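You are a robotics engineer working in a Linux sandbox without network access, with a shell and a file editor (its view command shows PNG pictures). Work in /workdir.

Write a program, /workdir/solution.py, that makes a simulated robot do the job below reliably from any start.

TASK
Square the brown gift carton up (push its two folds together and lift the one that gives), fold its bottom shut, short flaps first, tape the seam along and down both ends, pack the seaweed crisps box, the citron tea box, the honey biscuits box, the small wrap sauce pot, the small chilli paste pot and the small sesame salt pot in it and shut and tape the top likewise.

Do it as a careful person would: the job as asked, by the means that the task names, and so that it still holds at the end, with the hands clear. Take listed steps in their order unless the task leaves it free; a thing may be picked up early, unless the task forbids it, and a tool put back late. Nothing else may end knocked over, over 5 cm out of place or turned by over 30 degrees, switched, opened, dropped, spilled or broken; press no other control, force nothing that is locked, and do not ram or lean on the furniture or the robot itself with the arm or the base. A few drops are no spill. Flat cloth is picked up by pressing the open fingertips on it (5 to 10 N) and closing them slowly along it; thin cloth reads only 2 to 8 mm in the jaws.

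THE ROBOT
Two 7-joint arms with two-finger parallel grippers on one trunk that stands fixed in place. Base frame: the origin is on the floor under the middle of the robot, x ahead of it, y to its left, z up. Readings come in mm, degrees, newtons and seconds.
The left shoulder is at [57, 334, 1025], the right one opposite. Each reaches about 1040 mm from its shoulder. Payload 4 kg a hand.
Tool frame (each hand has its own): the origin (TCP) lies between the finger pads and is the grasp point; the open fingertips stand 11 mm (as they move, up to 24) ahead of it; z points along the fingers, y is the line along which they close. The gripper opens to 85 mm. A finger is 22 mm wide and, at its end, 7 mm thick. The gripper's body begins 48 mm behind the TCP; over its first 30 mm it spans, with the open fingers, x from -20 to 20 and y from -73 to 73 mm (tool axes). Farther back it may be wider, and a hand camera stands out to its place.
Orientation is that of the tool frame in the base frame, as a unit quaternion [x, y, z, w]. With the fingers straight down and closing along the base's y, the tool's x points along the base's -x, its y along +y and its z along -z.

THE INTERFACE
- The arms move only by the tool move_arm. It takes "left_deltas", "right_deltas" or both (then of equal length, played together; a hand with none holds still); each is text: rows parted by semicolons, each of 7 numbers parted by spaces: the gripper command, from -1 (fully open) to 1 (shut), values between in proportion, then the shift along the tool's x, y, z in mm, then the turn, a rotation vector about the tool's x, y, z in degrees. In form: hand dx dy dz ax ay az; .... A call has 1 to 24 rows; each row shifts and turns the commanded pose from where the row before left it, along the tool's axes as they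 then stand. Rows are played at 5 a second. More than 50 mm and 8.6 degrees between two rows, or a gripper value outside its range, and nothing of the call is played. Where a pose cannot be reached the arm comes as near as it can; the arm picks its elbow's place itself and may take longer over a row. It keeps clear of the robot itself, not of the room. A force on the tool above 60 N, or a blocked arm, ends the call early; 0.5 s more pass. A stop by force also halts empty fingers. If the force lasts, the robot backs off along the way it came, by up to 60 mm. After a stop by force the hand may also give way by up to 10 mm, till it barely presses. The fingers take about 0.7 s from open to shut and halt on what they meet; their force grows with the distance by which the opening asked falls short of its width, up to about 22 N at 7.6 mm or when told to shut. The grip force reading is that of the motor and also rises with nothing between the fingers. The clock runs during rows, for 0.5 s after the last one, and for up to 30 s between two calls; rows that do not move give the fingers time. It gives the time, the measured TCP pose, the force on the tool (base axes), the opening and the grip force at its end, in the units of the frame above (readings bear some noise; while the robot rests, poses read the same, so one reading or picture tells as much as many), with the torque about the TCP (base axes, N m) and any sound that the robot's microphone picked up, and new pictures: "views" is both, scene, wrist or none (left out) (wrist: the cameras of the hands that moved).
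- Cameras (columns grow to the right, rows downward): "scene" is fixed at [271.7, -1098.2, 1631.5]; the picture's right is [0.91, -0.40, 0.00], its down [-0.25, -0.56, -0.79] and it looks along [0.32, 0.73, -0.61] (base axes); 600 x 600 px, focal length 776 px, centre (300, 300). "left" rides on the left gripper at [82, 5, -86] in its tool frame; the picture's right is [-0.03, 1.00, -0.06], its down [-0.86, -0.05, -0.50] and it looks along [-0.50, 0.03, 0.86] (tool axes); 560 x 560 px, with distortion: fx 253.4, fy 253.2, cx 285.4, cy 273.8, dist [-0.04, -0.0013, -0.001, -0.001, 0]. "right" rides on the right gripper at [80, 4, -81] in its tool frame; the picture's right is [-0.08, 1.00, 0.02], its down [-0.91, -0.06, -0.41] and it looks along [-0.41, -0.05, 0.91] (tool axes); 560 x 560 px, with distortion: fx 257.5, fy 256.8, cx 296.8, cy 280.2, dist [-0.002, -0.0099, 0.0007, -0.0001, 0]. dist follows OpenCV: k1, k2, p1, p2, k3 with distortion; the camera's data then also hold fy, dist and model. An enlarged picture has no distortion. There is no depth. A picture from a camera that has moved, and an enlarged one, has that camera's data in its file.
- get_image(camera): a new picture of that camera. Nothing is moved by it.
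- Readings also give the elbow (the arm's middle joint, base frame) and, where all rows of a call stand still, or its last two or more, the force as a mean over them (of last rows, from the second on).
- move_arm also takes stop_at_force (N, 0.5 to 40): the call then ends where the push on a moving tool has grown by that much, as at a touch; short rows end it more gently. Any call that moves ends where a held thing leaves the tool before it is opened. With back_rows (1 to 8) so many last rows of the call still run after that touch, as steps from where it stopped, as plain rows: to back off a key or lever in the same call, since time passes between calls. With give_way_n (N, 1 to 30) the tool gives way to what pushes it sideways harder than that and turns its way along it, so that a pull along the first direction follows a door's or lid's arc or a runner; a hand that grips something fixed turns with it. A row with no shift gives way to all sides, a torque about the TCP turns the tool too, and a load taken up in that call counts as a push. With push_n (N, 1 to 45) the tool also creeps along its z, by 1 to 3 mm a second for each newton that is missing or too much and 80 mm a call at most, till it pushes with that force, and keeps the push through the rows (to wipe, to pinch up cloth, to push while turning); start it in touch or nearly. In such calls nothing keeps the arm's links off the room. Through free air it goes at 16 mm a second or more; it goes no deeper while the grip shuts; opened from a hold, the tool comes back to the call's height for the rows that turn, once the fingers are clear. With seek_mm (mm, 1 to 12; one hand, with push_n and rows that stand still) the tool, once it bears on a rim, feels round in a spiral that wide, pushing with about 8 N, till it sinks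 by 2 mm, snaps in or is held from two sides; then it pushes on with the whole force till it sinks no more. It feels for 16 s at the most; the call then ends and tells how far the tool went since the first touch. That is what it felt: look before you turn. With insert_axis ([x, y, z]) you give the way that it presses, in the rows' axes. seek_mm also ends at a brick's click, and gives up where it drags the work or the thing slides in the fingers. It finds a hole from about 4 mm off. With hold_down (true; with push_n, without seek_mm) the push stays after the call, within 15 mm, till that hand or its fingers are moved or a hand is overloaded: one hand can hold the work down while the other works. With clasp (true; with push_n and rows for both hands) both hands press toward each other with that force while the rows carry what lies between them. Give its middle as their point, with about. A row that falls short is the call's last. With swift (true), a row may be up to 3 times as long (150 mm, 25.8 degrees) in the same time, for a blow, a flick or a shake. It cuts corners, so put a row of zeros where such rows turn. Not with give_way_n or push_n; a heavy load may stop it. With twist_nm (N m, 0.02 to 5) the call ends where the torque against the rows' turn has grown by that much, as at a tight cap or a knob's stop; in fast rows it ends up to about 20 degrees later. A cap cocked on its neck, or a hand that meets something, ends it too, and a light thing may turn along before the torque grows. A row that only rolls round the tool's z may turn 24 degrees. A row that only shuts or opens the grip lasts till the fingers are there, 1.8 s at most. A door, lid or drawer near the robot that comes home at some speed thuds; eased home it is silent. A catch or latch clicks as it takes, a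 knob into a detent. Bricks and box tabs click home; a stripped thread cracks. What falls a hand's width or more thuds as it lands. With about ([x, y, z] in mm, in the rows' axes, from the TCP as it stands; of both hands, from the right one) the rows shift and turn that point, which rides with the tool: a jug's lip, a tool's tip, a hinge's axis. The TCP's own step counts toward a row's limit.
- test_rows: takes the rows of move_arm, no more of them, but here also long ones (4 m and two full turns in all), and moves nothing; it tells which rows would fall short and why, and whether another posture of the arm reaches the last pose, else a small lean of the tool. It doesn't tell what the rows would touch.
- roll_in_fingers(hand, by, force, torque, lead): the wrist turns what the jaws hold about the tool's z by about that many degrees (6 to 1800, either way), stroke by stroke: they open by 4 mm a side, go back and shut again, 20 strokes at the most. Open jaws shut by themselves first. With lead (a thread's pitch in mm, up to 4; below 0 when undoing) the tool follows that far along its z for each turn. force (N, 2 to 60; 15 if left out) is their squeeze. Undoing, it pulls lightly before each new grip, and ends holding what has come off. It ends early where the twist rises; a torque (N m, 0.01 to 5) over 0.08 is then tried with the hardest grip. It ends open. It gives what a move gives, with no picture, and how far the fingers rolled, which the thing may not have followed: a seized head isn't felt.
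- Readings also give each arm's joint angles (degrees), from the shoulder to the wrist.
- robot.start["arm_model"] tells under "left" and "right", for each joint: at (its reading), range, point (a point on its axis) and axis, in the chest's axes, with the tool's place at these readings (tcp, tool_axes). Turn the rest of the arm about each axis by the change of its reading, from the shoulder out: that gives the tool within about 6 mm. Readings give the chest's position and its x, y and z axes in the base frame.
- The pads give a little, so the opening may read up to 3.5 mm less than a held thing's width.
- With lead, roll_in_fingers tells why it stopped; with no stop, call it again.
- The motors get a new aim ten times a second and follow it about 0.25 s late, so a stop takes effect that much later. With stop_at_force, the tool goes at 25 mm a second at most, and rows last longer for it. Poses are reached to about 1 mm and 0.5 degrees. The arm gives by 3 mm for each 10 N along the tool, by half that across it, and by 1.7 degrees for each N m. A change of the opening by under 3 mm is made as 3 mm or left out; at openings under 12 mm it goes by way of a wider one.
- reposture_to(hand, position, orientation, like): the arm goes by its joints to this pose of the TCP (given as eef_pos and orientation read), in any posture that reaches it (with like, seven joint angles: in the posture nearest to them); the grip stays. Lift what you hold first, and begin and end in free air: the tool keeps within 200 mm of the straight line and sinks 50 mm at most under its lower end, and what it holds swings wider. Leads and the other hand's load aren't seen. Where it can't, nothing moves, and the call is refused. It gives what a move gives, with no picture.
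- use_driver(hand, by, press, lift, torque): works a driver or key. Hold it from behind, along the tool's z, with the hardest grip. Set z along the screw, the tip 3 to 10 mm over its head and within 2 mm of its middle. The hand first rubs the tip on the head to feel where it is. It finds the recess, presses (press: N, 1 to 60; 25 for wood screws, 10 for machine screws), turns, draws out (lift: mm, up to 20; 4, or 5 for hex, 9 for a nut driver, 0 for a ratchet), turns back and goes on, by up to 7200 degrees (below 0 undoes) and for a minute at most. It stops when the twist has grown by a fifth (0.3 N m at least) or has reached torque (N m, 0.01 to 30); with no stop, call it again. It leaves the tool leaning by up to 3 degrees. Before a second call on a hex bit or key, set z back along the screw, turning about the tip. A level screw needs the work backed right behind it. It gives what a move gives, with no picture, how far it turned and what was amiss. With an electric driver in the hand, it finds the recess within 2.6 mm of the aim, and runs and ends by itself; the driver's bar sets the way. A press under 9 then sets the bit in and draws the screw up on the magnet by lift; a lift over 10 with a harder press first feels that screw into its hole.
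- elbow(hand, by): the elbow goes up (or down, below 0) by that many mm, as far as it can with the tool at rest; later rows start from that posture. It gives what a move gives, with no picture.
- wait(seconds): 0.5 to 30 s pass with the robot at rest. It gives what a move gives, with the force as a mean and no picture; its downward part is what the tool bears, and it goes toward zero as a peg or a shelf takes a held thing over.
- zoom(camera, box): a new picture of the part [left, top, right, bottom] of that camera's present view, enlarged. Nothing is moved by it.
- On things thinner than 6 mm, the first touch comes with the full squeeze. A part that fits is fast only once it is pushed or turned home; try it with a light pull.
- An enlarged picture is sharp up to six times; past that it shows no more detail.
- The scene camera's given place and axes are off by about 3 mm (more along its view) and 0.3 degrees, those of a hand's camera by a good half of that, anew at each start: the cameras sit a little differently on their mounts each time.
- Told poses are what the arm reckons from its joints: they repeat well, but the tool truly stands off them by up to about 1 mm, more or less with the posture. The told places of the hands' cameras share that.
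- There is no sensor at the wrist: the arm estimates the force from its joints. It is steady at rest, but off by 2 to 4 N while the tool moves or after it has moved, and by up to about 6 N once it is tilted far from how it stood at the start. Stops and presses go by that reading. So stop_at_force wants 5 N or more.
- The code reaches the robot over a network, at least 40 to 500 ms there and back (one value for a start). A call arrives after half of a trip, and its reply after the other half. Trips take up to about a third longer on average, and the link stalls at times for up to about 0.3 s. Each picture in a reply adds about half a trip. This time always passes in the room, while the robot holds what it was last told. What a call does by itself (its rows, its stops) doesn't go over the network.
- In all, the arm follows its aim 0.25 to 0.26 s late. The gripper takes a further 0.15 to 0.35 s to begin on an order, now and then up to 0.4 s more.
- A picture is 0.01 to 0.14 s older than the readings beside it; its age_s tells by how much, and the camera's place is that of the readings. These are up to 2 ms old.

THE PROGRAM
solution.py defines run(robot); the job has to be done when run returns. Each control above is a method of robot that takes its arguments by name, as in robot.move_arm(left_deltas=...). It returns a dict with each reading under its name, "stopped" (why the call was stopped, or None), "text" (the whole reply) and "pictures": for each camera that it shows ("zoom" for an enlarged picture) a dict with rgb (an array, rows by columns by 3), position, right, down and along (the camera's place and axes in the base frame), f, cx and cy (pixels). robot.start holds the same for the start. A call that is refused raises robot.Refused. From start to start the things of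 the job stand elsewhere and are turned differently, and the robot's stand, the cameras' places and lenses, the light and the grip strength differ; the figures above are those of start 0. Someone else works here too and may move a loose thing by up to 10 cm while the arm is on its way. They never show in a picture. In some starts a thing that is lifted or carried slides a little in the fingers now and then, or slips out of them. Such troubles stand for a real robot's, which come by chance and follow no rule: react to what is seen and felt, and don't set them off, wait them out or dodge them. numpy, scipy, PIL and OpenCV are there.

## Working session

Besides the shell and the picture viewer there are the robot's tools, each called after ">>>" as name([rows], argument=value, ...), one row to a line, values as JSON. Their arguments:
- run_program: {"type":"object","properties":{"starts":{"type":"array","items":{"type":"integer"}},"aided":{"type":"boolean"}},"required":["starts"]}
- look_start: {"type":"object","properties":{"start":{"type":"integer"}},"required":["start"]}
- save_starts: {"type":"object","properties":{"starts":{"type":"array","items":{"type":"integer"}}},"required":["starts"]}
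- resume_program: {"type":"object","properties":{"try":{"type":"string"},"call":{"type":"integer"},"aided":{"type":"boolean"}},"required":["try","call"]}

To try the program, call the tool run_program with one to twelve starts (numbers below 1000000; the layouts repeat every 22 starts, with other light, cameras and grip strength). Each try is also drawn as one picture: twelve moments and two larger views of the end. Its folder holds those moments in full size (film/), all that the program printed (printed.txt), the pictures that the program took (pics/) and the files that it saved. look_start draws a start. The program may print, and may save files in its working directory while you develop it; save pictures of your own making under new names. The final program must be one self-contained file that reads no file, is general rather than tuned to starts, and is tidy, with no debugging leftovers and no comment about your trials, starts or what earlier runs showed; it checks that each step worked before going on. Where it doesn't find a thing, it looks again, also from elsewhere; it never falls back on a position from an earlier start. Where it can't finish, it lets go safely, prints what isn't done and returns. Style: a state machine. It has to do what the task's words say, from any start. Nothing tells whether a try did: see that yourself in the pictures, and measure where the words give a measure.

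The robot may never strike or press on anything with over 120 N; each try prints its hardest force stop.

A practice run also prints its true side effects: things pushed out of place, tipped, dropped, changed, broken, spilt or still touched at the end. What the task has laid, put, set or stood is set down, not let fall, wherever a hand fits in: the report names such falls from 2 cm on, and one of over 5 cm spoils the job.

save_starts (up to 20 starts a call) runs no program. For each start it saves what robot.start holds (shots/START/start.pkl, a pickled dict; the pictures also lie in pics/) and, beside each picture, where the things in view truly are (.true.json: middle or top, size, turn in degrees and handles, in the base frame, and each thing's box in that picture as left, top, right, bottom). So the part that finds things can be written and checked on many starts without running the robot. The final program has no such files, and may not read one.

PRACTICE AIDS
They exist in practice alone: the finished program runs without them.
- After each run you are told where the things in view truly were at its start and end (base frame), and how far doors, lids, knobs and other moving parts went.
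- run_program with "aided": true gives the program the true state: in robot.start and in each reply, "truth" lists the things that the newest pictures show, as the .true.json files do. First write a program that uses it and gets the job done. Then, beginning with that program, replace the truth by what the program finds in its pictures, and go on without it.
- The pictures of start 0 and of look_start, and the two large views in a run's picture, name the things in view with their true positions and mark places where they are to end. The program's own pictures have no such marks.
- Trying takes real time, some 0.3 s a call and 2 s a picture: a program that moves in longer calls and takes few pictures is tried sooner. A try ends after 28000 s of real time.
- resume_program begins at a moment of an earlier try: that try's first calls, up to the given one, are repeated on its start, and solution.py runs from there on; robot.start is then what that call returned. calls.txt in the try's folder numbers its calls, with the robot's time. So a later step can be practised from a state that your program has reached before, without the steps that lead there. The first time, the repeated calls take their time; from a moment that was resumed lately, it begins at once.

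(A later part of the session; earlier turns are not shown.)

View /workdir/v/a.png

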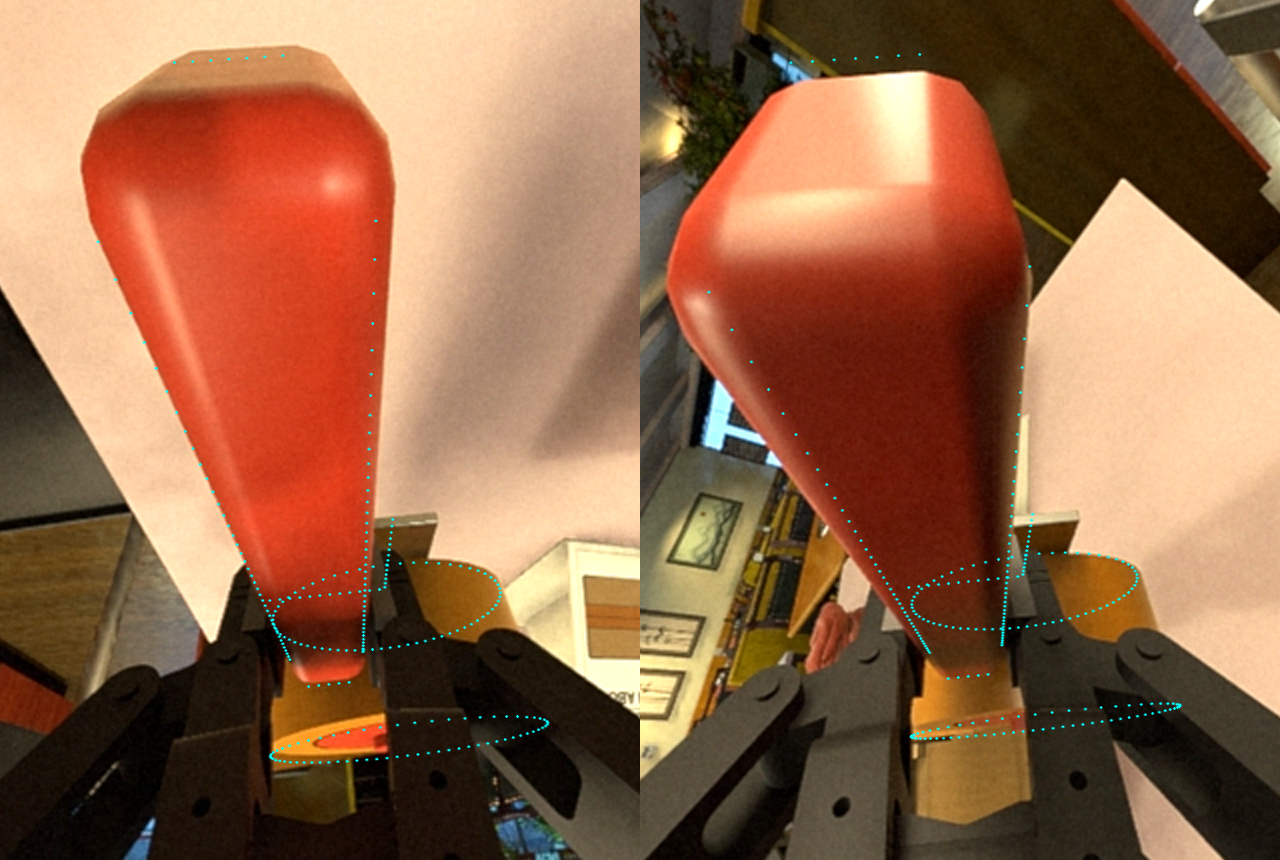

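```bash
cd /workdir; wc -l src/*.py; cat src/a_base.py src/b_robot.py
```

```text
  137 src/a_base.py
  358 src/b_robot.py
  177 src/c_sight.py
  240 src/d_things.py
  175 src/e_bench.py
  626 src/f_job.py
 1713 total
"""Square up a flat gift carton, shut and tape its bottom, pack six goods, shut and tape its top.

Lengths are in mm and angles in degrees. A pose is a pair (position, rotation matrix) in the base frame.
Everything is found with the hand cameras, by fitting the edges of simple models to their pictures.
"""
import re
from collections import Counter, namedtuple
from contextlib import suppress
from copy import deepcopy
from itertools import product

import cv2
import numpy as np
from scipy.spatial.transform import Rotation

HANDS = ('left', 'right')
SIDE = {'left': -1, 'right': 1}
OTHER = {'left': 'right', 'right': 'left'}
X, Y, UP = np.eye(3)


class Trouble(Exception):
    """A step did not come off."""


# ---------------------------------------------------------------- geometry

Solid = namedtuple('Solid', 'centre axes half')


def sind(angle):
    return np.sin(np.radians(angle))


def cosd(angle):
    return np.cos(np.radians(angle))


def norm(vector):
    return np.linalg.norm(vector, axis=-1)


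def unit(vector):
    vector = np.asarray(vector, float)
    return vector / norm(vector)[..., None]


def turn(axis, angle):
    return Rotation.from_rotvec(unit(axis) * np.radians(angle)).as_matrix()


def heading(yaw):
    return np.array([cosd(yaw), sind(yaw), 0.0])


def yaw_of(vector):
    return np.degrees(np.arctan2(vector[1], vector[0]))


def frame(z, x):
    """The rotation with this z axis whose x axis is as near to x as can be."""
    z = unit(z)
    x = unit(x - (x @ z) * z)
    return np.column_stack([x, np.cross(z, x), z])


def leaning(toward, tilt, roll=0):
    """Fingers down, with the hand leaning one way; without roll its camera is on the other side."""
    return frame(-UP * cosd(tilt) - toward * sind(tilt), UP * sind(tilt) - toward * cosd(tilt)) @ turn(UP, roll)


def steps(start, end, step):
    """Evenly spaced values from start to end, both included."""
    return np.linspace(start, end, 1 + max(1, int(np.ceil(abs(end - start) / step))))


def block(centre, size, axes=np.eye(3)):
    return Solid(np.asarray(centre, float), axes, np.asarray(size, float) / 2)


def placed(solids, position, axes):
    return [Solid(position + axes @ s.centre, axes @ s.axes, s.half) for s in solids]


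def carried(balls, positions, rotations):
    """Balls (x, y, z, radius) of a moving frame, in the base frame at each of its poses."""
    centres = balls[:, :3] @ np.swapaxes(rotations, -1, -2) + np.asarray(positions)[..., None, :]
    return np.concatenate([centres, np.broadcast_to(balls[:, 3:], centres.shape[:-1] + (1,))], -1)


def gap_to_solids(balls, solids):
    """The least gap, up to 150, for each set of balls."""
    gap, centres = np.full(balls.shape[:-2], 150.0), balls.reshape(-1, 4)[:, :3]
    low, high, reach = centres.min(0), centres.max(0), 150 + balls[..., 3].max()
    for solid in solids:
        if norm(solid.centre - np.clip(solid.centre, low, high)) > reach + norm(solid.half):
            continue
        outside = np.abs((balls[..., :3] - solid.centre) @ solid.axes) - solid.half
        distance = norm(np.maximum(outside, 0)) + np.minimum(outside.max(-1), 0)
        gap = np.minimum(gap, (distance - balls[..., 3]).min(-1))
    return gap


def gap_to_balls(balls, others):
    a, b = balls[..., :3], others[:, :3]
    distance = np.sqrt(np.abs((a * a).sum(-1)[..., None] + (b * b).sum(-1) - 2 * a @ b.T))
    return (distance - balls[..., 3:] - others[:, 3]).min((-1, -2), initial=150)


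def pose_change(a, b):
    """Shift and rotation vector (degrees) that lead from pose a to pose b, in the axes of a."""
    return a[1].T @ (b[0] - a[0]), np.degrees(Rotation.from_matrix(a[1].T @ b[1]).as_rotvec())


def fill_in(paths, step, twist):
    """Subdivide equally long lists of poses in step with each other; their first poses are left out."""
    filled = [[] for _ in paths]
    for i in range(len(paths[0]) - 1):
        changes = [pose_change(path[i], path[i + 1]) for path in paths]
        count = max(1, int(np.ceil(max(max(norm(d) / step, norm(r) / twist) for d, r in changes))))
        shares = np.arange(1, count + 1)[:, None] / count
        for out, path, (shift, spin) in zip(filled, paths, changes):
            position, axes = path[i]
            spins = Rotation.from_rotvec(np.radians(spin) * shares).as_matrix()
            out += zip(position + shares * (axes @ shift), axes @ spins)
    return filled


def shifted(pose, offset):
    return pose[0] + offset, pose[1]


def backed(pose, distance):
    """The pose drawn back along its own z axis."""
    return shifted(pose, -distance * pose[1][:, 2])


# ---------------------------------------------------------------- the robot

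EYE = np.array([81, 4, -83])
NO_BALLS = np.empty((0, 4))
WORST_MERIT = -70


def fingertip(width):
    """How far the fingertips stand ahead of the TCP at this opening."""
    return np.sqrt(57.15 ** 2 - (width / 2 - 5) ** 2) - 32.6


def touching(point, axes, push, width=0):
    """The pose in which the fingertips, centred on the point, reach just as far as it along the push."""
    lead = 11 * abs(axes[:, 0] @ push) + (width / 2 + 7) * abs(axes[:, 1] @ push)
    return point - lead * push - fingertip(width) * axes[:, 2], axes


def hand_balls(width):
    """Balls that fill the gripper, its camera and the wrist, in the tool frame."""
    pad, tip = width / 2, fingertip(width)
    knuckle, joint = np.array([pad + 25, tip - 50]), np.array([55 + pad / 6, -63 - 0.565 * pad])
    half = [(x, pad + 3.5, tip - 3.5, 3.5) for x in (-7.5, 7.5)]
    half += [(x, pad + 6.5, tip - back, 6.5) for x in (-4.5, 4.5) for back in (12, 22, 32)]
    half += [(x, *place, 8) for x in (-7, 7) for place in np.linspace(knuckle, joint, 4)]
    half += [(0, pad + 14, tip - 44, 11), (0, 18, -68, 20), (0, 35, -85, 20), (45, 20, -156, 28)]
    half += [(-41, 8, -94, 13), (-41, 8, -112, 13)]
    middle = [(0, 0, -108, 38), (85, 0, -101, 22), (62, 0, -132, 18), (58, 0, -156, 24)]
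    middle += [(0, 0, -back, 47) for back in (150, 190, 230, 270)]
    return np.array(half + [(x, -y, z, r) for x, y, z, r in half] + middle, float)


class Arm:
    """Kinematics of one arm; postures are rows of joint angles in radians."""

    def __init__(self, model, chest):
        self.rest = np.radians(model['at'])
        self.low, self.high = np.radians(model['range']).T
        self.low[:3], self.high[[0, 2]] = np.radians([-130, -30, -140]), np.radians([130, 140])
        self.points, self.tcp = np.array(model['point']) + chest, np.array(model['tcp']) + chest
        self.axes, self.shoulder = unit(model['axis']), self.points[1]
        self.tool = Rotation.from_matrix(np.array(model['tool_axes']).T).as_matrix()
        self.cross = np.array([np.cross(np.eye(3), axis) for axis in self.axes])

    def stretch(self, pose):
        """By how much the wrist would lie beyond the arm's reach."""
        return norm(pose[0] - 310 * pose[1][..., 2] - self.shoulder) - 728

    def forward(self, postures):
        """Tool positions, tool rotations, joint places and joint axes."""
        change = (np.atleast_2d(postures) - self.rest)[..., None, None]
        spins = np.eye(3) + np.sin(change) * self.cross + (1 - np.cos(change)) * (self.cross @ self.cross)
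        rotation, offset = np.tile(np.eye(3), (len(change), 1, 1)), 0.0
        places, axes = np.empty((2, len(change), 7, 3))
        for i in range(7):
            places[:, i], axes[:, i] = rotation @ self.points[i] + offset, rotation @ self.axes[i]
            rotation = rotation @ spins[:, i]
            offset = places[:, i] - rotation @ self.points[i]
        return rotation @ self.tcp + offset, rotation @ self.tool, places, axes

    def solve(self, postures, pose, rounds):
        """Draw the postures to the pose; gives them and how far each falls short."""
        for left in range(rounds, -1, -1):
            tool, rotation, places, axes = self.forward(postures)
            spin = Rotation.from_matrix(pose[1] @ rotation.transpose(0, 2, 1)).as_rotvec()
            error = np.hstack([(pose[0] - tool) / 300, spin])
            if not left or norm(error).max() < 1e-3:
                return postures, 300 * norm(error)
            jacobian = np.concatenate([np.cross(axes, tool[:, None] - places) / 300, axes], 2)
            damped = jacobian.transpose(0, 2, 1) @ jacobian + 2e-3 * np.eye(6)
            move = (jacobian @ np.linalg.solve(damped, error[..., None]))[..., 0]
            postures = postures + move * np.minimum(1, 0.5 / (np.abs(move).max(1, keepdims=True) + 1e-9))

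    def ease(self, postures, short, flipped=False):
        """Degrees to spare before a joint's end, a stretched elbow, a locked wrist or a low elbow."""
        spare = np.degrees(np.minimum(postures - self.low, self.high - postures)).min(1)
        elbow_height = self.forward(postures)[2][:, 3, 2] - self.shoulder[2]
        bends = np.degrees(np.abs(postures))
        wrist = np.hypot(np.where(flipped, 0, bends[:, 5]), 0.25 * (bends[:, 4] - 90))
        spare = np.min([spare, bends[:, 3] - 15, wrist + 3, (elbow_height + 40) / 6], 0)
        return np.where(short < 3, np.minimum(spare, 30), -50 - short)

    def follow(self, poses, seeds=None):
        """Ways of the joints through the poses, and the ease of each, the easiest first."""
        if seeds is None:
            seeds = np.random.default_rng(0).uniform([-1.5, .2, -1.5, .5, -3, -2, -3], [1.5, 1.4, 1.5, 2.2, 3, 2, 3], (90, 7))
        postures, short = self.solve(np.atleast_2d(seeds), poses[0], 35)
        postures = (postures + np.pi) % (2 * np.pi) - np.pi
        ease = self.ease(postures, short)
        keep = np.argsort(-ease)[:max(1, (ease > 0).sum())]
        ways, ease = [postures[keep]], ease[keep]
        for pose in fill_in([poses], 50, 14)[0]:
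            postures, short = self.solve(ways[-1], pose, 5)
            ways.append(postures)
            ease = np.minimum(ease, self.ease(postures, short, postures[:, 5] * ways[-2][:, 5] < 0))
        order = np.argsort(-ease)
        return np.stack(ways, 1)[order], ease[order]

    def balls(self, postures, hand):
        """Balls that fill the arm and the hand at each posture."""
        tool, rotation, places, _ = self.forward(postures)
        links = np.concatenate([np.linspace(places[:, a], places[:, b], 7, axis=1) for a, b in ((1, 3), (3, 5))], 1)
        links = np.concatenate([links, np.full(links.shape[:2] + (1,), 56.0)], 2)
        return np.concatenate([links, carried(hand, tool, rotation)], 1)


class Rig:
    """The two arms: what they were told, what they read, and how they get about."""

    def __init__(self, robot):
        self.robot, self.start, self.reading = robot, robot.start, dict(robot.start)
        chest = np.array(robot.start['chest position'])
        self.arm = {h: Arm(robot.start['arm_model'][h], chest) for h in HANDS}
        self.trunk = block(chest - 500 * UP, (300, 900, 960))
        self.aim = {h: self.pose(h) for h in HANDS}
        self.opening = {h: self.width(h) for h in HANDS}
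        self.load = dict.fromkeys(HANDS, NO_BALLS)

    def call(self, name, **arguments):
        reply = getattr(self.robot, name)(**arguments)
        self.reading.update(reply)
        return reply

    def pose(self, hand):
        rotation = Rotation.from_quat(self.reading[hand + '_orientation']).as_matrix()
        return np.array(self.reading[hand + '_eef_pos'], float), rotation

    def posture(self, hand):
        return np.radians(self.reading[hand + '_joint angles'])

    def width(self, hand):
        return float(np.clip(self.reading[hand + '_width'], 0, 85))

    def force(self, hand):
        return np.array(self.reading[hand + '_wrist_force'], float)

    def lag(self, hand, point=np.zeros(3)):
        """How far a point of the tool is held back from its aim: a fine measure of contact."""
        (position, axes), (aim, aim_axes) = self.pose(hand), self.aim[hand]
        return position + axes @ point - aim - aim_axes @ point

    def hand(self, hand):
        return np.vstack([hand_balls(self.width(hand)), self.load[hand]])

    def balls(self, hand):
        return self.arm[hand].balls(self.posture(hand), self.hand(hand))[0]

    def swept(self, hand, poses, seeds=None):
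        """Balls that fill the arm all along the poses."""
        way = self.arm[hand].follow(poses, seeds)[0][0]
        picks = np.unique(np.linspace(0, len(way) - 1, 6).astype(int))
        return self.arm[hand].balls(way[picks], self.hand(hand)).reshape(-1, 4)

    def move(self, paths, step=25, twist=7, rest=0, stop_at_force=None):
        """Lead the hands through their lists of poses, by at most step and twist a row.

        With stop_at_force it tells whether the move ended at a touch; any other early end is a Trouble.
        """
        filled = fill_in([[self.aim[h]] + list(path) for h, path in paths.items()], step, twist)
        paths = {hand: path + path[-1:] * rest for hand, path in zip(paths, filled)}
        while any(paths.values()):
            arguments = {hand + '_deltas': self.rows(hand, path[:24]) for hand, path in paths.items()}
            reply = self.call('move_arm', **arguments, **({'stop_at_force': stop_at_force} if stop_at_force else {}))
            why, played = reply['stopped'] or ('out of reach' in reply['text'] and 'a pose was out of reach'), 24
            if why:
                touched, aims = 'as was asked' in why, dict(self.aim)
                self.aim.update({h: self.pose(h) for h in (paths if touched else HANDS)})
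                if touched:
                    return True
                self.heed(why, [h for h in HANDS if h + ' hand' in why])
                played, count = int(re.search(r'\d+|$', why).group() or 24), max(map(len, paths.values()))
                paths = {hand: paths.get(hand, [aims[hand]] * count) for hand in HANDS}
                played = min(played, count - 1)
            paths = {hand: path[played:] for hand, path in paths.items()}
        return False

    def heed(self, why, hands):
        """Raise a stop as a Trouble, unless fingers that only rested on something have lost touch with it."""
        if 'held thing' not in why:
            raise Trouble(why)
        for hand in hands:
            if len(self.load[hand]):
                self.load[hand] = NO_BALLS
                raise Trouble('the %s hand has lost what it held' % hand)

    def rows(self, hand, poses):
        """The text that leads the hand's aim through the poses."""
        changes = map(pose_change, [self.aim[hand]] + poses, poses)
        self.aim[hand] = poses[-1]
        return ';'.join(' '.join('%.4f' % value for value in (1 - self.opening[hand] / 42.5, *shift, *spin)) for shift, spin in changes)

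    def go(self, hand, *poses, **options):
        return self.move({hand: poses}, **options)

    def shift(self, hand, offset, **options):
        return self.go(hand, shifted(self.aim[hand], offset), **options)

    def touch(self, hand, offset, force=7):
        """Feel along the offset; gives the pose at the touch."""
        if not self.shift(hand, offset, step=2.5, stop_at_force=force):
            raise Trouble('the %s hand felt nothing where it should have' % hand)
        return self.pose(hand)

    def creep(self, hand, pose):
        """Go to the pose, but stop short at anything that is in the way."""
        if self.go(hand, pose, step=5, stop_at_force=9):
            raise Trouble('the %s hand met something on its way' % hand)

    def bear(self, hand, push, depth, point=np.zeros(3)):
        """Push on till the tool is held back by that depth, which takes one or two newtons a millimetre."""
        for _ in range(7):
            missing = depth + self.lag(hand, point) @ push
            if abs(missing) < 1:
                return
            self.shift(hand, missing * push, step=3)
        raise Trouble('the %s hand finds nothing to press on' % hand)

    def jaws(self, **widths):
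        widths = {h: width for h, width in widths.items() if abs(width - self.opening[h]) > 0.5}
        if widths:
            self.opening.update(widths)
            self.move({h: [self.aim[h]] for h in widths})

    def nip(self, hand, width):
        """Close lightly on something frail: a millimetre under its width the jaws would already crush it."""
        for squeeze in steps(0.6, 3, 0.4):
            self.jaws(**{hand: width + 4})
            self.jaws(**{hand: width - squeeze})
            if self.reading[hand + '_gripper_force'] > 0.35:
                return True
        return False

    def room(self, hand, postures, solids):
        """The arm's least distance from the solids, the trunk and the other arm at each posture."""
        balls = self.arm[hand].balls(postures, self.hand(hand))
        trunk = gap_to_solids(balls[:, 5:], [self.trunk])
        return np.min([gap_to_solids(balls, solids), trunk, gap_to_balls(balls, self.balls(OTHER[hand])) - 10], 0)

    def best(self, hand, way, ranges, solids, width=0, wanted=12, others=None, fussy=2):
        """The arguments for way() that give the clearest and easiest poses, and their merit (0 at best).

        Each range lists the values of one argument, the preferred ones first.
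        """
        arm, rated = self.arm[hand], []
        balls = np.vstack([hand_balls(width), self.load[hand]])
        for ranked in product(*map(enumerate, ranges)):
            ranks, choice = zip(*ranked)
            poses = way(*choice)
            if max(map(arm.stretch, poses)) < 0:
                swept = carried(balls, *map(np.array, zip(*poses[:1] + fill_in([poses], 15, 10)[0])))
                gap = gap_to_solids(swept, solids).min()
                gap = gap if others is None else min(gap, gap_to_balls(swept, others).min() - 10)
                rated.append((2 * min(gap - wanted, 0) + 8 * min(gap, 0) - fussy * sum(ranks), choice, poses))
        winner = None, -np.inf
        for merit, choice, poses in sorted(rated, key=lambda entry: -entry[0])[:25]:
            if merit > max(winner[1] + 1, -90):
                ways, ease = arm.follow(poses)
                if others is not None and ease[0] > 0:
                    ease = [min(e, gap_to_balls(arm.balls(w[::2], NO_BALLS), others).min() - 15) for w, e in zip(ways, ease)]
                merit += min(max(ease) - 18, 0)
                if max(ease) > 1 and merit > winner[1]:
                    winner = choice, merit
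        return winner

    def approach(self, hand, poses, solids, others=None):
        """Bring the hand to the first pose, in a posture from which it can go through the others."""
        arm, now = self.arm[hand], self.posture(hand)
        ways, ease = arm.follow(poses)
        ways, ease = ways[ease > 0], ease[ease > 0]
        others = self.balls(OTHER[hand]) if others is None else others
        if len(ways):
            room = np.array([gap_to_balls(arm.balls(way[::2], NO_BALLS), others).min() for way in ways])
            elbow = np.array([arm.forward(way)[2][:, 3, 2].min() for way in ways])
            merit = np.minimum(ease, 22) + np.minimum(room, 70) / 2 + elbow / 40
            merit -= 2.5 * np.abs(ways[:, 0] - now).max(1) + np.abs(ways[:, 0, 4])
            for margin, i in product((30, 12), np.argsort(-merit)[:9:3]):
                way = self.free_way(hand, now, ways[i, 0], solids, margin)
                if way is not None:
                    return self.travel(hand, way, poses[0])
        raise Trouble('the %s hand finds no free way to its work' % hand)

    def free_way(self, hand, start, goal, solids, margin):
        """Postures that lead from start to goal and keep the margin, except close to either end."""
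        arm, ends = self.arm[hand], np.array([start, goal])
        room_at_ends = self.room(hand, ends, solids)

        def leg(a, b):
            return np.linspace(a, b, 3 + int(np.abs(a - b).max() / 0.06))

        def clear(postures):
            needed = (room_at_ends - 3 + 2 * margin * np.abs(postures[:, None] - ends).max(2)).min(1)
            return self.room(hand, postures, solids) >= np.minimum(needed, margin)

        scatter = np.random.default_rng(0).normal(size=(120, 7)) * np.linspace(0, 0.7, 120)[:, None]
        shares = np.resize((0.5, 0.5, 0.1, 0.9), 120)[:, None]
        vias = np.clip(start + shares * (goal - start) + scatter, arm.low + 0.1, arm.high - 0.1)
        firsts, lasts = [], []
        for via in vias[clear(vias)]:
            first, last = clear(leg(start, via)).all(), clear(leg(via, goal)).all()
            if first and last:
                return np.vstack([leg(start, via)[:-1], leg(via, goal)])
            firsts, lasts = firsts + [via] * int(first), lasts + [via] * int(last)
        for a, b in product(firsts[:6], lasts[:6]):
            if clear(leg(a, b)).all():
                return np.vstack([leg(start, a)[:-1], leg(a, b)[:-1], leg(b, goal)])
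        return None

    def travel(self, hand, way, pose):
        """Go along a way of the joints to the pose; a piece that the robot refuses is halved."""
        tool, rotation = self.arm[hand].forward(way)[:2]
        tool[-1], rotation[-1] = pose
        here, stops = 0, list(self.waypoints(way, tool))
        while stops:
            i = stops[0]
            try:
                reply = self.call('reposture_to', hand=hand, position=tool[i].tolist(), like=np.degrees(way[i]).tolist(),
                                  orientation=Rotation.from_matrix(rotation[i]).as_quat().tolist())
                self.aim[hand] = self.pose(hand) if reply['stopped'] else (tool[i], rotation[i])
                if reply['stopped']:
                    self.heed(reply['stopped'], [hand])
                    continue
            except self.robot.Refused:
                if i - here > 3:
                    stops.insert(0, (here + i) // 2)
                    continue
                self.go(hand, *zip(tool[here + 1:i + 1], rotation[here + 1:i + 1]))
            here = stops.pop(0)

    @staticmethod
    def waypoints(way, tool):
        """Cut a way into pieces that are straight for the joints and nearly so for the tool."""
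        first = 0
        for i in range(2, len(way)):
            bend = np.abs(np.linspace(way[first], way[i], i + 1 - first) - way[first:i + 1]).max()
            stray = norm(np.linspace(tool[first], tool[i], i + 1 - first) - tool[first:i + 1]).max()
            sag = min(tool[first, 2], tool[i, 2]) - tool[first:i + 1, 2].min()
            if bend > 0.01 or stray > 140 or sag > 30:
                first = i - 1
                yield first
        yield len(way) - 1

    def view(self, hand, centre=None, radius=0):
        """A picture from the hand's camera, enlarged to what lies within the radius of the centre."""
        lens = self.start['pictures'][hand]
        box = [0, 0, *lens['rgb'].shape[1::-1]]
        if centre is not None:
            position, axes = self.pose(hand)
            start = Rotation.from_quat(self.start[hand + '_orientation']).as_matrix()
            ray = start @ axes.T @ (centre - position) + self.start[hand + '_eef_pos'] - lens['position']
            depth = max(ray @ lens['along'], 1)
            half = int(np.clip(lens['f'] * radius * norm(ray) / depth ** 2, 50, box[2] / 2))
            spot = lens['f'] * np.array([ray @ lens['right'], ray @ lens['down']]) / depth + (lens['cx'], lens['cy'])
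            column, row = np.clip(spot, half, box[2] - half).astype(int).tolist()
            box = [column - half, row - half, column + half, row + half]
        picture = self.call('zoom', camera=hand, box=box)['pictures']['zoom']
        return View(picture, np.vstack([self.balls(h) for h in HANDS]))
```

```bash
cd /workdir; cat src/c_sight.py src/d_things.py
```

```text
# ---------------------------------------------------------------- sight

class View:
    """A picture without distortion, its camera, and a map of its edges that leaves out the robot."""

    def __init__(self, picture, robot_balls):
        self.rgb = picture['rgb'].astype(np.float32)
        self.eye = np.asarray(picture['position'], float)
        self.axes = np.column_stack([picture[key] for key in ('right', 'down', 'along')])
        self.focal, self.middle = picture['f'], np.array([picture['cx'], picture['cy']]) - 0.5
        rows, columns = self.rgb.shape[:2]
        pixels = np.stack(np.meshgrid(np.arange(2, columns, 5), np.arange(2, rows, 5)), -1)
        rays = unit(np.dstack([(pixels - self.middle) / self.focal, np.ones(pixels.shape[:2])])) @ self.axes.T
        to_ball, radius = robot_balls[:, :3] - self.eye, robot_balls[:, 3] + 5
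        ahead = to_ball @ self.axes[:, 2] > 25
        hidden = (rays @ to_ball[ahead].T > np.sqrt(np.abs(norm(to_ball) ** 2 - radius ** 2))[ahead]).any(-1)
        self.free = cv2.resize((~hidden).astype(np.float32), (columns, rows))
        self.maps = {0: self.edge_map() * self.free[..., None]}

    def edge_map(self):
        """Each edge as a vector at twice the angle of its normal, of length up to 1 whatever its contrast."""
        smooth = cv2.GaussianBlur(np.log(self.rgb + 40), (0, 0), 1.1)
        gx, gy = cv2.Sobel(smooth, -1, 1, 0, scale=1 / 8), cv2.Sobel(smooth, -1, 0, 1, scale=1 / 8)
        xx, xy, yy = (gx * gx).sum(2), (gx * gy).sum(2), (gy * gy).sum(2)
        scale = cv2.dilate(xx + yy, np.ones((5, 5))) + 12 * np.median(xx + yy) + 1e-4
        return np.dstack([(xx - yy) / scale, 2 * xy / scale])

    def pixel(self, points):
        local = (points - self.eye) @ self.axes
        return self.focal * local[..., :2] / np.maximum(local[..., 2:], 1e-2) + self.middle

    def read(self, image, points):
        """The image's values at the points; zero outside the picture."""
        pixels = np.clip(self.pixel(points), -9, 9999).astype(np.float32)
        values = cv2.remap(image, pixels.reshape(-1, pixels.shape[-2], 2), None, cv2.INTER_LINEAR)
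        return values.reshape(points.shape[:-1] + image.shape[2:])

    def unhidden(self, points, solids):
        seen = np.ones(len(points), bool)
        for solid in solids:
            start, ray = (points - solid.centre) @ solid.axes, (self.eye - points) @ solid.axes + 1e-9
            a, b = (solid.half - 0.4 - start) / ray, (0.4 - solid.half - start) / ray
            seen &= np.maximum(np.minimum(a, b).max(1), 0) > np.minimum(np.maximum(a, b).min(1), 1)
        return seen

    def match(self, points, directions, blur):
        """How well the picture bears out an edge at each point (-1 to 1), within about blur mm."""
        sigma = blur * self.focal / norm(points.reshape(-1, 3)[::7].mean(0) - self.eye)
        level = int(np.clip(np.round(2 * np.log2(sigma + 1e-3) + 1), 0, 10))
        if level not in self.maps:
            sigma = 2 ** ((level - 1) / 2)
            self.maps[level] = cv2.GaussianBlur(self.maps[0], (0, 0), sigma) * np.hypot(1, sigma / 2).item()
        edges = self.read(self.maps[level], points)
        dx, dy = np.moveaxis(self.pixel(points + directions) - self.pixel(points), -1, 0)
        agreement = (edges[..., 0] * (dy * dy - dx * dx) - edges[..., 1] * 2 * dx * dy) / (dx * dx + dy * dy + 1e-9)
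        return np.tanh(1.3 * agreement)


def line(*corners, spacing=9):
    """Points along a chain of straight edges, each with its direction: rows of six numbers."""
    parts = []
    for a, b in zip(np.array(corners[:-1], float), np.array(corners[1:], float)):
        count = max(1, int(norm(b - a) / spacing))
        points = a + (b - a) * (np.arange(count)[:, None] + 0.5) / count
        parts.append(np.hstack([points, np.tile(unit(b - a), (count, 1))]))
    return np.vstack(parts)


def circle(centre, radius, spacing=7):
    angles = np.linspace(0, 360, int(2 * np.pi * radius / spacing), endpoint=False)
    return np.array([(*(centre + radius * heading(a)), *heading(a + 90)) for a in angles])


def outline(solid, spacing=9):
    """The edges of a solid, but for very short ones."""
    parts = []
    for axis in np.flatnonzero(solid.half > 5):
        count = int(np.ceil(2 * solid.half[axis] / spacing))
        grid = np.array(list(product((2 * np.arange(count) + 1) / count - 1, (-1, 1), (-1, 1))))
        points = solid.centre + np.roll(grid, axis, 1) * solid.half @ solid.axes.T
        parts.append(np.hstack([points, np.tile(solid.axes[:, axis], (len(points), 1))]))
    return np.vstack(parts)


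class Thing:
    """Something on the table: its foot point, its yaw, and its shape in its own upright frame."""
    NAME, RADIUS, SWING, BLUR, SURE = 'thing', 200, 30, 6, 0.2

    def __init__(self, foot, yaw):
        self.foot, self.yaw, self.angle, self.score = np.array(foot, float), float(yaw), {}, 0.0

    @property
    def axes(self):
        return turn(UP, self.yaw)

    def at(self, x, y, z):
        return self.foot + self.axes @ (x, y, z)

    def middle(self):
        return np.mean([solid.centre for solid in self.solids()], 0)

    def shape(self):
        """Solids that hold the thing."""
        raise NotImplementedError

    def solids(self):
        return placed(self.shape(), self.foot, self.axes)

    def edges(self):
        return np.vstack([outline(solid) for solid in self.shape()])

    def screens(self):
        """Solids that hide its own edges."""
        return self.solids()

    def rate(self, views, places, blur, screens=()):
        """For each place (x, y, z, yaw), the share of the thing's edges that the views bear out."""
        edges, axes, screens = self.edges(), self.axes, self.screens() + list(screens)
        spins = Rotation.from_rotvec(np.radians(places[:, 3:]) * UP).as_matrix().transpose(0, 2, 1)
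        total, seen, expected = np.zeros(len(places)), np.zeros(len(places)), 1
        for view in views:
            shown = edges[view.unhidden(self.foot + edges[:, :3] @ axes.T, screens)]
            shown = shown[np.random.default_rng(0).permutation(len(shown))[:max(70, 120000 // len(places))]]
            weights = norm(np.cross(unit(self.foot + shown[:, :3] @ axes.T - view.eye), shown[:, 3:] @ axes.T))
            expected += weights.sum()
            for first in range(0, len(places) if len(shown) else 0, 4000):
                part = slice(first, first + 4000)
                points = shown[:, :3] @ spins[part] + places[part, None, :3]
                total[part] += view.match(points, shown[:, 3:] @ spins[part], blur) @ weights
                seen[part] += view.read(view.free, points) @ weights
        return total / (0.7 * seen + 0.3 * expected)

    def settle(self, views, blurs=(3, 1.5, 0.7), rise=False, screens=()):
        """Move the thing to where it fits best nearby; with rise, also up or down."""
        lever = np.radians(norm(self.edges()[:, :2]).max())
        moves = np.array(list(product((0, -1, 1), (0, -1, 1), (0, -1, 1) if rise else (0,), (0, -1 / lever, 1 / lever))))
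        for blur in blurs:
            for _ in range(6):
                places = np.append(self.foot, self.yaw) + np.vstack([moves * blur / 3, moves * blur])
                scores = self.rate(views, places, blur, screens)
                best = scores.argmax()
                self.foot, self.yaw, self.score = places[best, :3], places[best, 3], scores[best]
                if best == 0:
                    break
        return self.score

    def seek(self, views, reach, swing, rise=False, screens=()):
        """Search within reach (x, y) and swing of the thing's present place."""
        blur, lever = self.BLUR, np.radians(norm(self.edges()[:, :2]).mean())
        spans = [np.unique(steps(-r, r, 1.5 * blur)) for r in np.broadcast_to(reach, 2)]
        moves = np.array(list(product(*spans, (0,), np.unique(steps(-swing, swing, 1.7 * blur / lever)))))
        starts = [np.append(self.foot, self.yaw)]
        places = starts[0] + moves
        scores = self.rate(views, places, blur, screens)
        for _ in range(4):
            starts.append(places[scores.argmax()])
            scores[norm((places - starts[-1]) * (1, 1, 1, lever)) < 3 * blur] = -9
        fits = []
        for place in starts:
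            self.foot, self.yaw = place[:3], place[3]
            self.settle(views, (0.6 * blur, 1.5), rise, screens)
            fits.append((self.score, self.foot, self.yaw))
        self.score, self.foot, self.yaw = max(fits, key=lambda fit: fit[0])
        return self.settle(views, (0.7,), rise, screens)

    def tune(self, views, name, values, blur=1.2, screens=()):
        """Set one of the thing's own angles to the value that fits best."""
        scores = []
        for self.angle[name] in values:
            scores.append(self.rate(views, np.append(self.foot, self.yaw)[None], blur, screens)[0])
        self.angle[name] = values[int(np.argmax(scores))]
        return self.angle[name]

    def refine(self, views):
        """Fit the thing's own angles, if it has any."""


# ---------------------------------------------------------------- the things

CARD, FLAP = 3.5, 81
SHORT_FLAPS, LONG_FLAPS = ('left', 'right'), ('near', 'far')


class Table(Thing):
    """The table: its foot point lies on the front edge of its top, and x points inward."""
    NAME, BLUR = 'table', 4

    def shape(self):
        return [block((400, 0, -40), (800, 2400, 80))]

    def screens(self):
        return []

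    def edges(self):
        return line((0, -400, 0), (0, 550, 0), spacing=6)


class Tray(Thing):
    NAME, RADIUS, BLUR = 'tray', 170, 8

    def shape(self):
        return [block((0, 0, 2), (180, 250, 4))] + [block((87 * s, 0, 6), (6, 250, 12)) for s in (-1, 1)] + \
               [block((0, 122 * s, 6), (180, 6, 12)) for s in (-1, 1)]

    def screens(self):
        return []

    def edges(self):
        return np.vstack([line((90 * s, -110, 12), (90 * s, 110, 12)) for s in (-1, 1)] +
                         [line((-75, 125 * s, 12), (75, 125 * s, 12)) for s in (-1, 1)])


class Sign(Thing):
    """The instruction board behind the work: x runs along its lower edge, y away from its reader."""
    NAME, BLUR, SLOPE = 'instruction board', 8, turn(X, -26)

    def shape(self):
        return [block(self.SLOPE @ (0, 40, 150), (425, 80, 300), self.SLOPE)]

    def screens(self):
        return []

    def edges(self):
        rules = [line((x, 0, 0), (x, 0, 0) + self.SLOPE @ (0, 0, 120)) for x in (-209, -103, 0, 103, 209)]
        return np.vstack(rules + [line((-210, 0, 1), (210, 0, 1), spacing=6)])


class Gun(Thing):
    """The tape gun on its side: x runs from its handle to its nose."""
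    NAME, RADIUS, BLUR = 'tape gun', 170, 7
    ROLLER, ROLLER_RADIUS = np.array([141.5, -50.5, 32.0]), 12

    def shape(self):
        roll = [block((36, 10, 29), (105, 44, 58), turn(UP, yaw)) for yaw in (0, 45, 90, 135)]
        return roll + [block((-88, -16.5, 29), (130, 22, 34)), block((112, -32, 29), (84, 62, 58)),
                       block((-20, -17, 2), (56, 50, 4))]

    def middle(self):
        return self.at(0, 0, 40)

    @staticmethod
    def grip(tilt, roll):
        """The pose of a hand on the handle, in the gun's own frame."""
        return np.array([-46, -16.5, 36]), leaning(-X, tilt, roll)

    def way_down(self, grip, cant):
        """The way to that pose; for more reach, the hand may cant sideways a little."""
        pose = self.at(*grip[0]), self.axes @ turn(X, cant) @ grip[1]
        return [shifted(pose, 110 * UP), pose]

    def balls(self):
        rim = [(*((36, 10, z) + 38 * heading(a)), 15) for a in range(0, 360, 30) for z in (15, 43)]
        nose = [(x, y, z, 12) for x, y in (self.ROLLER[:2], (120, -30), (98, -30)) for z in (12, 46)]
        return np.array(rim + nose + [(x, -16.5, 29, 17) for x in (-140, -115, -90, -65)])

    def screens(self):
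        return []

    def edges(self):
        handle = line((-151, -27, 43), (-25, -27, 43), (-25, -6, 43), (-151, -6, 43), (-151, -27, 43), spacing=5)
        return np.vstack([handle, circle((36, 10, 55), 52.5), circle((36, 10, 55), 37), circle((141.5, -50.5, 57), 12, 4)])


class Box(Thing):
    """One of the three boxes. A grip is a width and the yaws toward which the hand may lean with it."""
    NAME, RADIUS, SWING, BLUR, SURE, HEIGHT = 'box', 70, 90, 3, 0.3, 36
    GRIPS = ((46, (0, 180)), (72, (90, 270)))

    def shape(self):
        return [block((0, 0, 18), (72, 46, 36))]

    def balls(self):
        return np.array([(x, y, z, 9) for x in (-29, 0, 29) for y in (-16, 16) for z in (9, 27)], float)

    def edges(self):
        return line(*[(36 * x, 23 * y, 36) for x, y in ((1, 1), (1, -1), (-1, -1), (-1, 1), (1, 1))], spacing=3)


class Pot(Thing):
    """One of the three pots."""
    NAME, RADIUS, SWING, BLUR, SURE, HEIGHT = 'pot', 60, 0, 3, 0.3, 36
    GRIPS = ((54, range(0, 360, 18)),)

    def shape(self):
        return [block((0, 0, 18), (53, 14, 36), turn(UP, yaw)) for yaw in range(0, 180, 45)]

    def balls(self):
        return np.array([(*(18 * heading(a) + z * UP), 9) for a in range(0, 360, 45) for z in (9, 27)])

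    def edges(self):
        return circle((0, 0, 36), 27, spacing=3)


class FlatCarton(Thing):
    """The folded carton: x runs from its left fold to its right one, y toward its top flaps."""
    NAME, RADIUS, BLUR = 'flat carton', 230, 8

    def shape(self):
        return [block((0, 0, 6), (370, 252, 12))]

    def screens(self):
        return []

    def edges(self):
        parts = [line((-185, -42, 6), (-185, 42, 6)), line((185, -45, 12), (185, 45, 12))]
        for s in (-1, 1):
            parts.append(line((-182.5, 45 * s, 7), (-182.5, 123 * s, 7), (-27.5, 123 * s, 12.5), (-27.5, 45 * s, 12.5)))
            parts.append(line((-22.5, 47 * s, 12.5), (-22.5, 126.5 * s, 12.5), (182.5, 126.5 * s, 12.5), (182.5, 47 * s, 12.5)))
        return np.vstack(parts)


class Carton(Thing):
    """The opened carton: x runs from its left wall to its right one.

    It stands with its working end up, or lies with that end toward the robot. Its angles are that of its
    corners and those of the flaps at the working end (0 is open, 90 shut); sealed says that this end has
    been taped, floored that the other one has.
    """
    NAME, RADIUS, SURE = 'carton', 190, 0.25

    def __init__(self, foot, yaw, corner=90, lying=True, floored=False):
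        super().__init__(foot, yaw)
        self.lying, self.floored, self.sealed = lying, floored, False
        self.angle = dict.fromkeys(SHORT_FLAPS + LONG_FLAPS, 0)
        self.angle['corner'] = corner

    def height(self):
        """Height of the middle of the four walls."""
        if self.lying:
            return 80 * sind(self.angle['corner']) + CARD
        return 47 if self.floored else 126

    def middle(self):
        return self.at(0, 0, self.height())

    def top(self, x=0, y=0, z=0):
        """A point measured from the middle of the standing carton's shut upper end."""
        return self.at(x, y, self.height() + 47 + z)

    def wall(self, side):
        """Middle, outward normal, length and height of a wall, measured from the middle of the four."""
        across, sign = heading(self.angle['corner']), 1 if side in ('right', 'far') else -1
        if side in SHORT_FLAPS:
            normal = sign * np.array([across[1], -across[0], 0])
            return sign * 105 * X + normal * CARD / 2, normal, 160, 83.2
        return sign * (80 * across + Y * CARD / 2), sign * Y, 210, 90.6

    def on_flap(self, side, angle, radius):
        """A point on the middle line of an upper flap's outer face, and the way that folds the flap."""
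        middle, normal, _, height = self.wall(side)
        out, face = UP * cosd(angle) - normal * sind(angle), normal * cosd(angle) + UP * sind(angle)
        return self.middle() + self.axes @ (middle + UP * height / 2 + radius * out + face * CARD / 2), -self.axes @ face

    def panels(self, side):
        """A wall, its flap at the working end and its flap at the other end."""
        middle, normal, length, height = self.wall(side)
        along = np.array([-normal[1], normal[0], 0])
        solids = [block(middle, (CARD, length, height), np.column_stack([normal, along, UP]))]
        for end, angle in ((UP, self.angle[side]), (-UP, 90 * self.floored)):
            out, face = end * cosd(angle) - normal * sind(angle), normal * cosd(angle) + end * sind(angle)
            solids.append(block(middle + end * height / 2 + out * FLAP / 2, (CARD, length - 5, FLAP), np.column_stack([face, along, out])))
        return placed(solids, self.height() * UP, np.column_stack([X, UP, -Y]) if self.lying else np.eye(3))

    def shape(self):
        return [solid for side in SHORT_FLAPS + LONG_FLAPS for solid in self.panels(side)]

    def edges(self):
        """The edges of the panels, but for creases that lie too flat to show."""
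        top = self.height() + 47.5
        parts = [line((-108, y, top), (108, y, top)) for y in (-25, 25) if self.sealed]
        for side in SHORT_FLAPS + LONG_FLAPS:
            wall, *flaps = self.panels(side)
            edges = outline(wall, 13)
            height = (edges[:, :3] - wall.centre) @ wall.axes[:, 2] / wall.half[2]
            parts.append(edges[((height < 0.99) | (self.angle[side] > 25)) & ((height > -0.99) | self.floored)])
            for flap in flaps:
                edges = outline(flap)
                parts.append(edges[(edges[:, :3] - flap.centre) @ flap.axes[:, 2] > 1 - FLAP / 2])
        return np.vstack(parts)

    def sides(self, *sides):
        return placed([solid for side in sides for solid in self.panels(side)], self.foot, self.axes)

    def balls(self):
        points = np.vstack([outline(solid, 38) for solid in self.shape()])[::4, :3]
        return np.column_stack([points, np.full(len(points), CARD)])

    def refine(self, views):
        for swing in (15, 4, 2):
            self.tune(views, 'corner', self.angle['corner'] + np.linspace(-swing, swing, 9), max(swing / 5, 1))
            for side in SHORT_FLAPS + LONG_FLAPS:
                if self.angle[side] < 85:
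                    step = swing / 2 if self.angle[side] > 12 else min(swing / 2, 2)
                    self.tune(views, side, self.angle[side] + step * np.array([0, -1, 1, -2, 2]), max(step / 3, 1.2))
            self.settle(views, (max(swing / 5, 1), 1))

    def bare_spots(self, views):
        """How many spots of the seam and of its two ends show no tape, which is much less blue than the card."""
        spots = [((x, 0), (10, 0), UP) for x in steps(-88, 88, 22)]
        spots += [((108.5 * s, -depth), (0, 3), s * self.axes[:, 0]) for s in (-1, 1) for depth in (10, 27)]
        bare = 0
        for middle, spread, normal in spots:
            rows = np.linspace(np.subtract(middle, spread), np.add(middle, spread), 4)
            points = np.array([[self.top(x, y, z) for x, z in rows for y in ys] for ys in ((-16, -9, 9, 16), (-55, -40, 40, 55))])
            view = max(views, key=lambda view: unit(view.eye - points[0, 0]) @ normal * view.read(view.free, points).mean())
            colours = np.log(view.read(view.rgb, points) + 5)
            tape, card = np.median(colours[..., 0] - colours[..., 2], 1)
            bare += tape - card < 0.25
        return bare

    def let_go(self):
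        """Flaps that nothing holds spring back by about half; short ones stay down under a long one."""
        covered = max(self.angle[side] for side in LONG_FLAPS) > 25
        for side in () if self.sealed else LONG_FLAPS if covered else SHORT_FLAPS:
            self.angle[side] = min(self.angle[side], 52 if self.angle[side] > 70 else 36)
```

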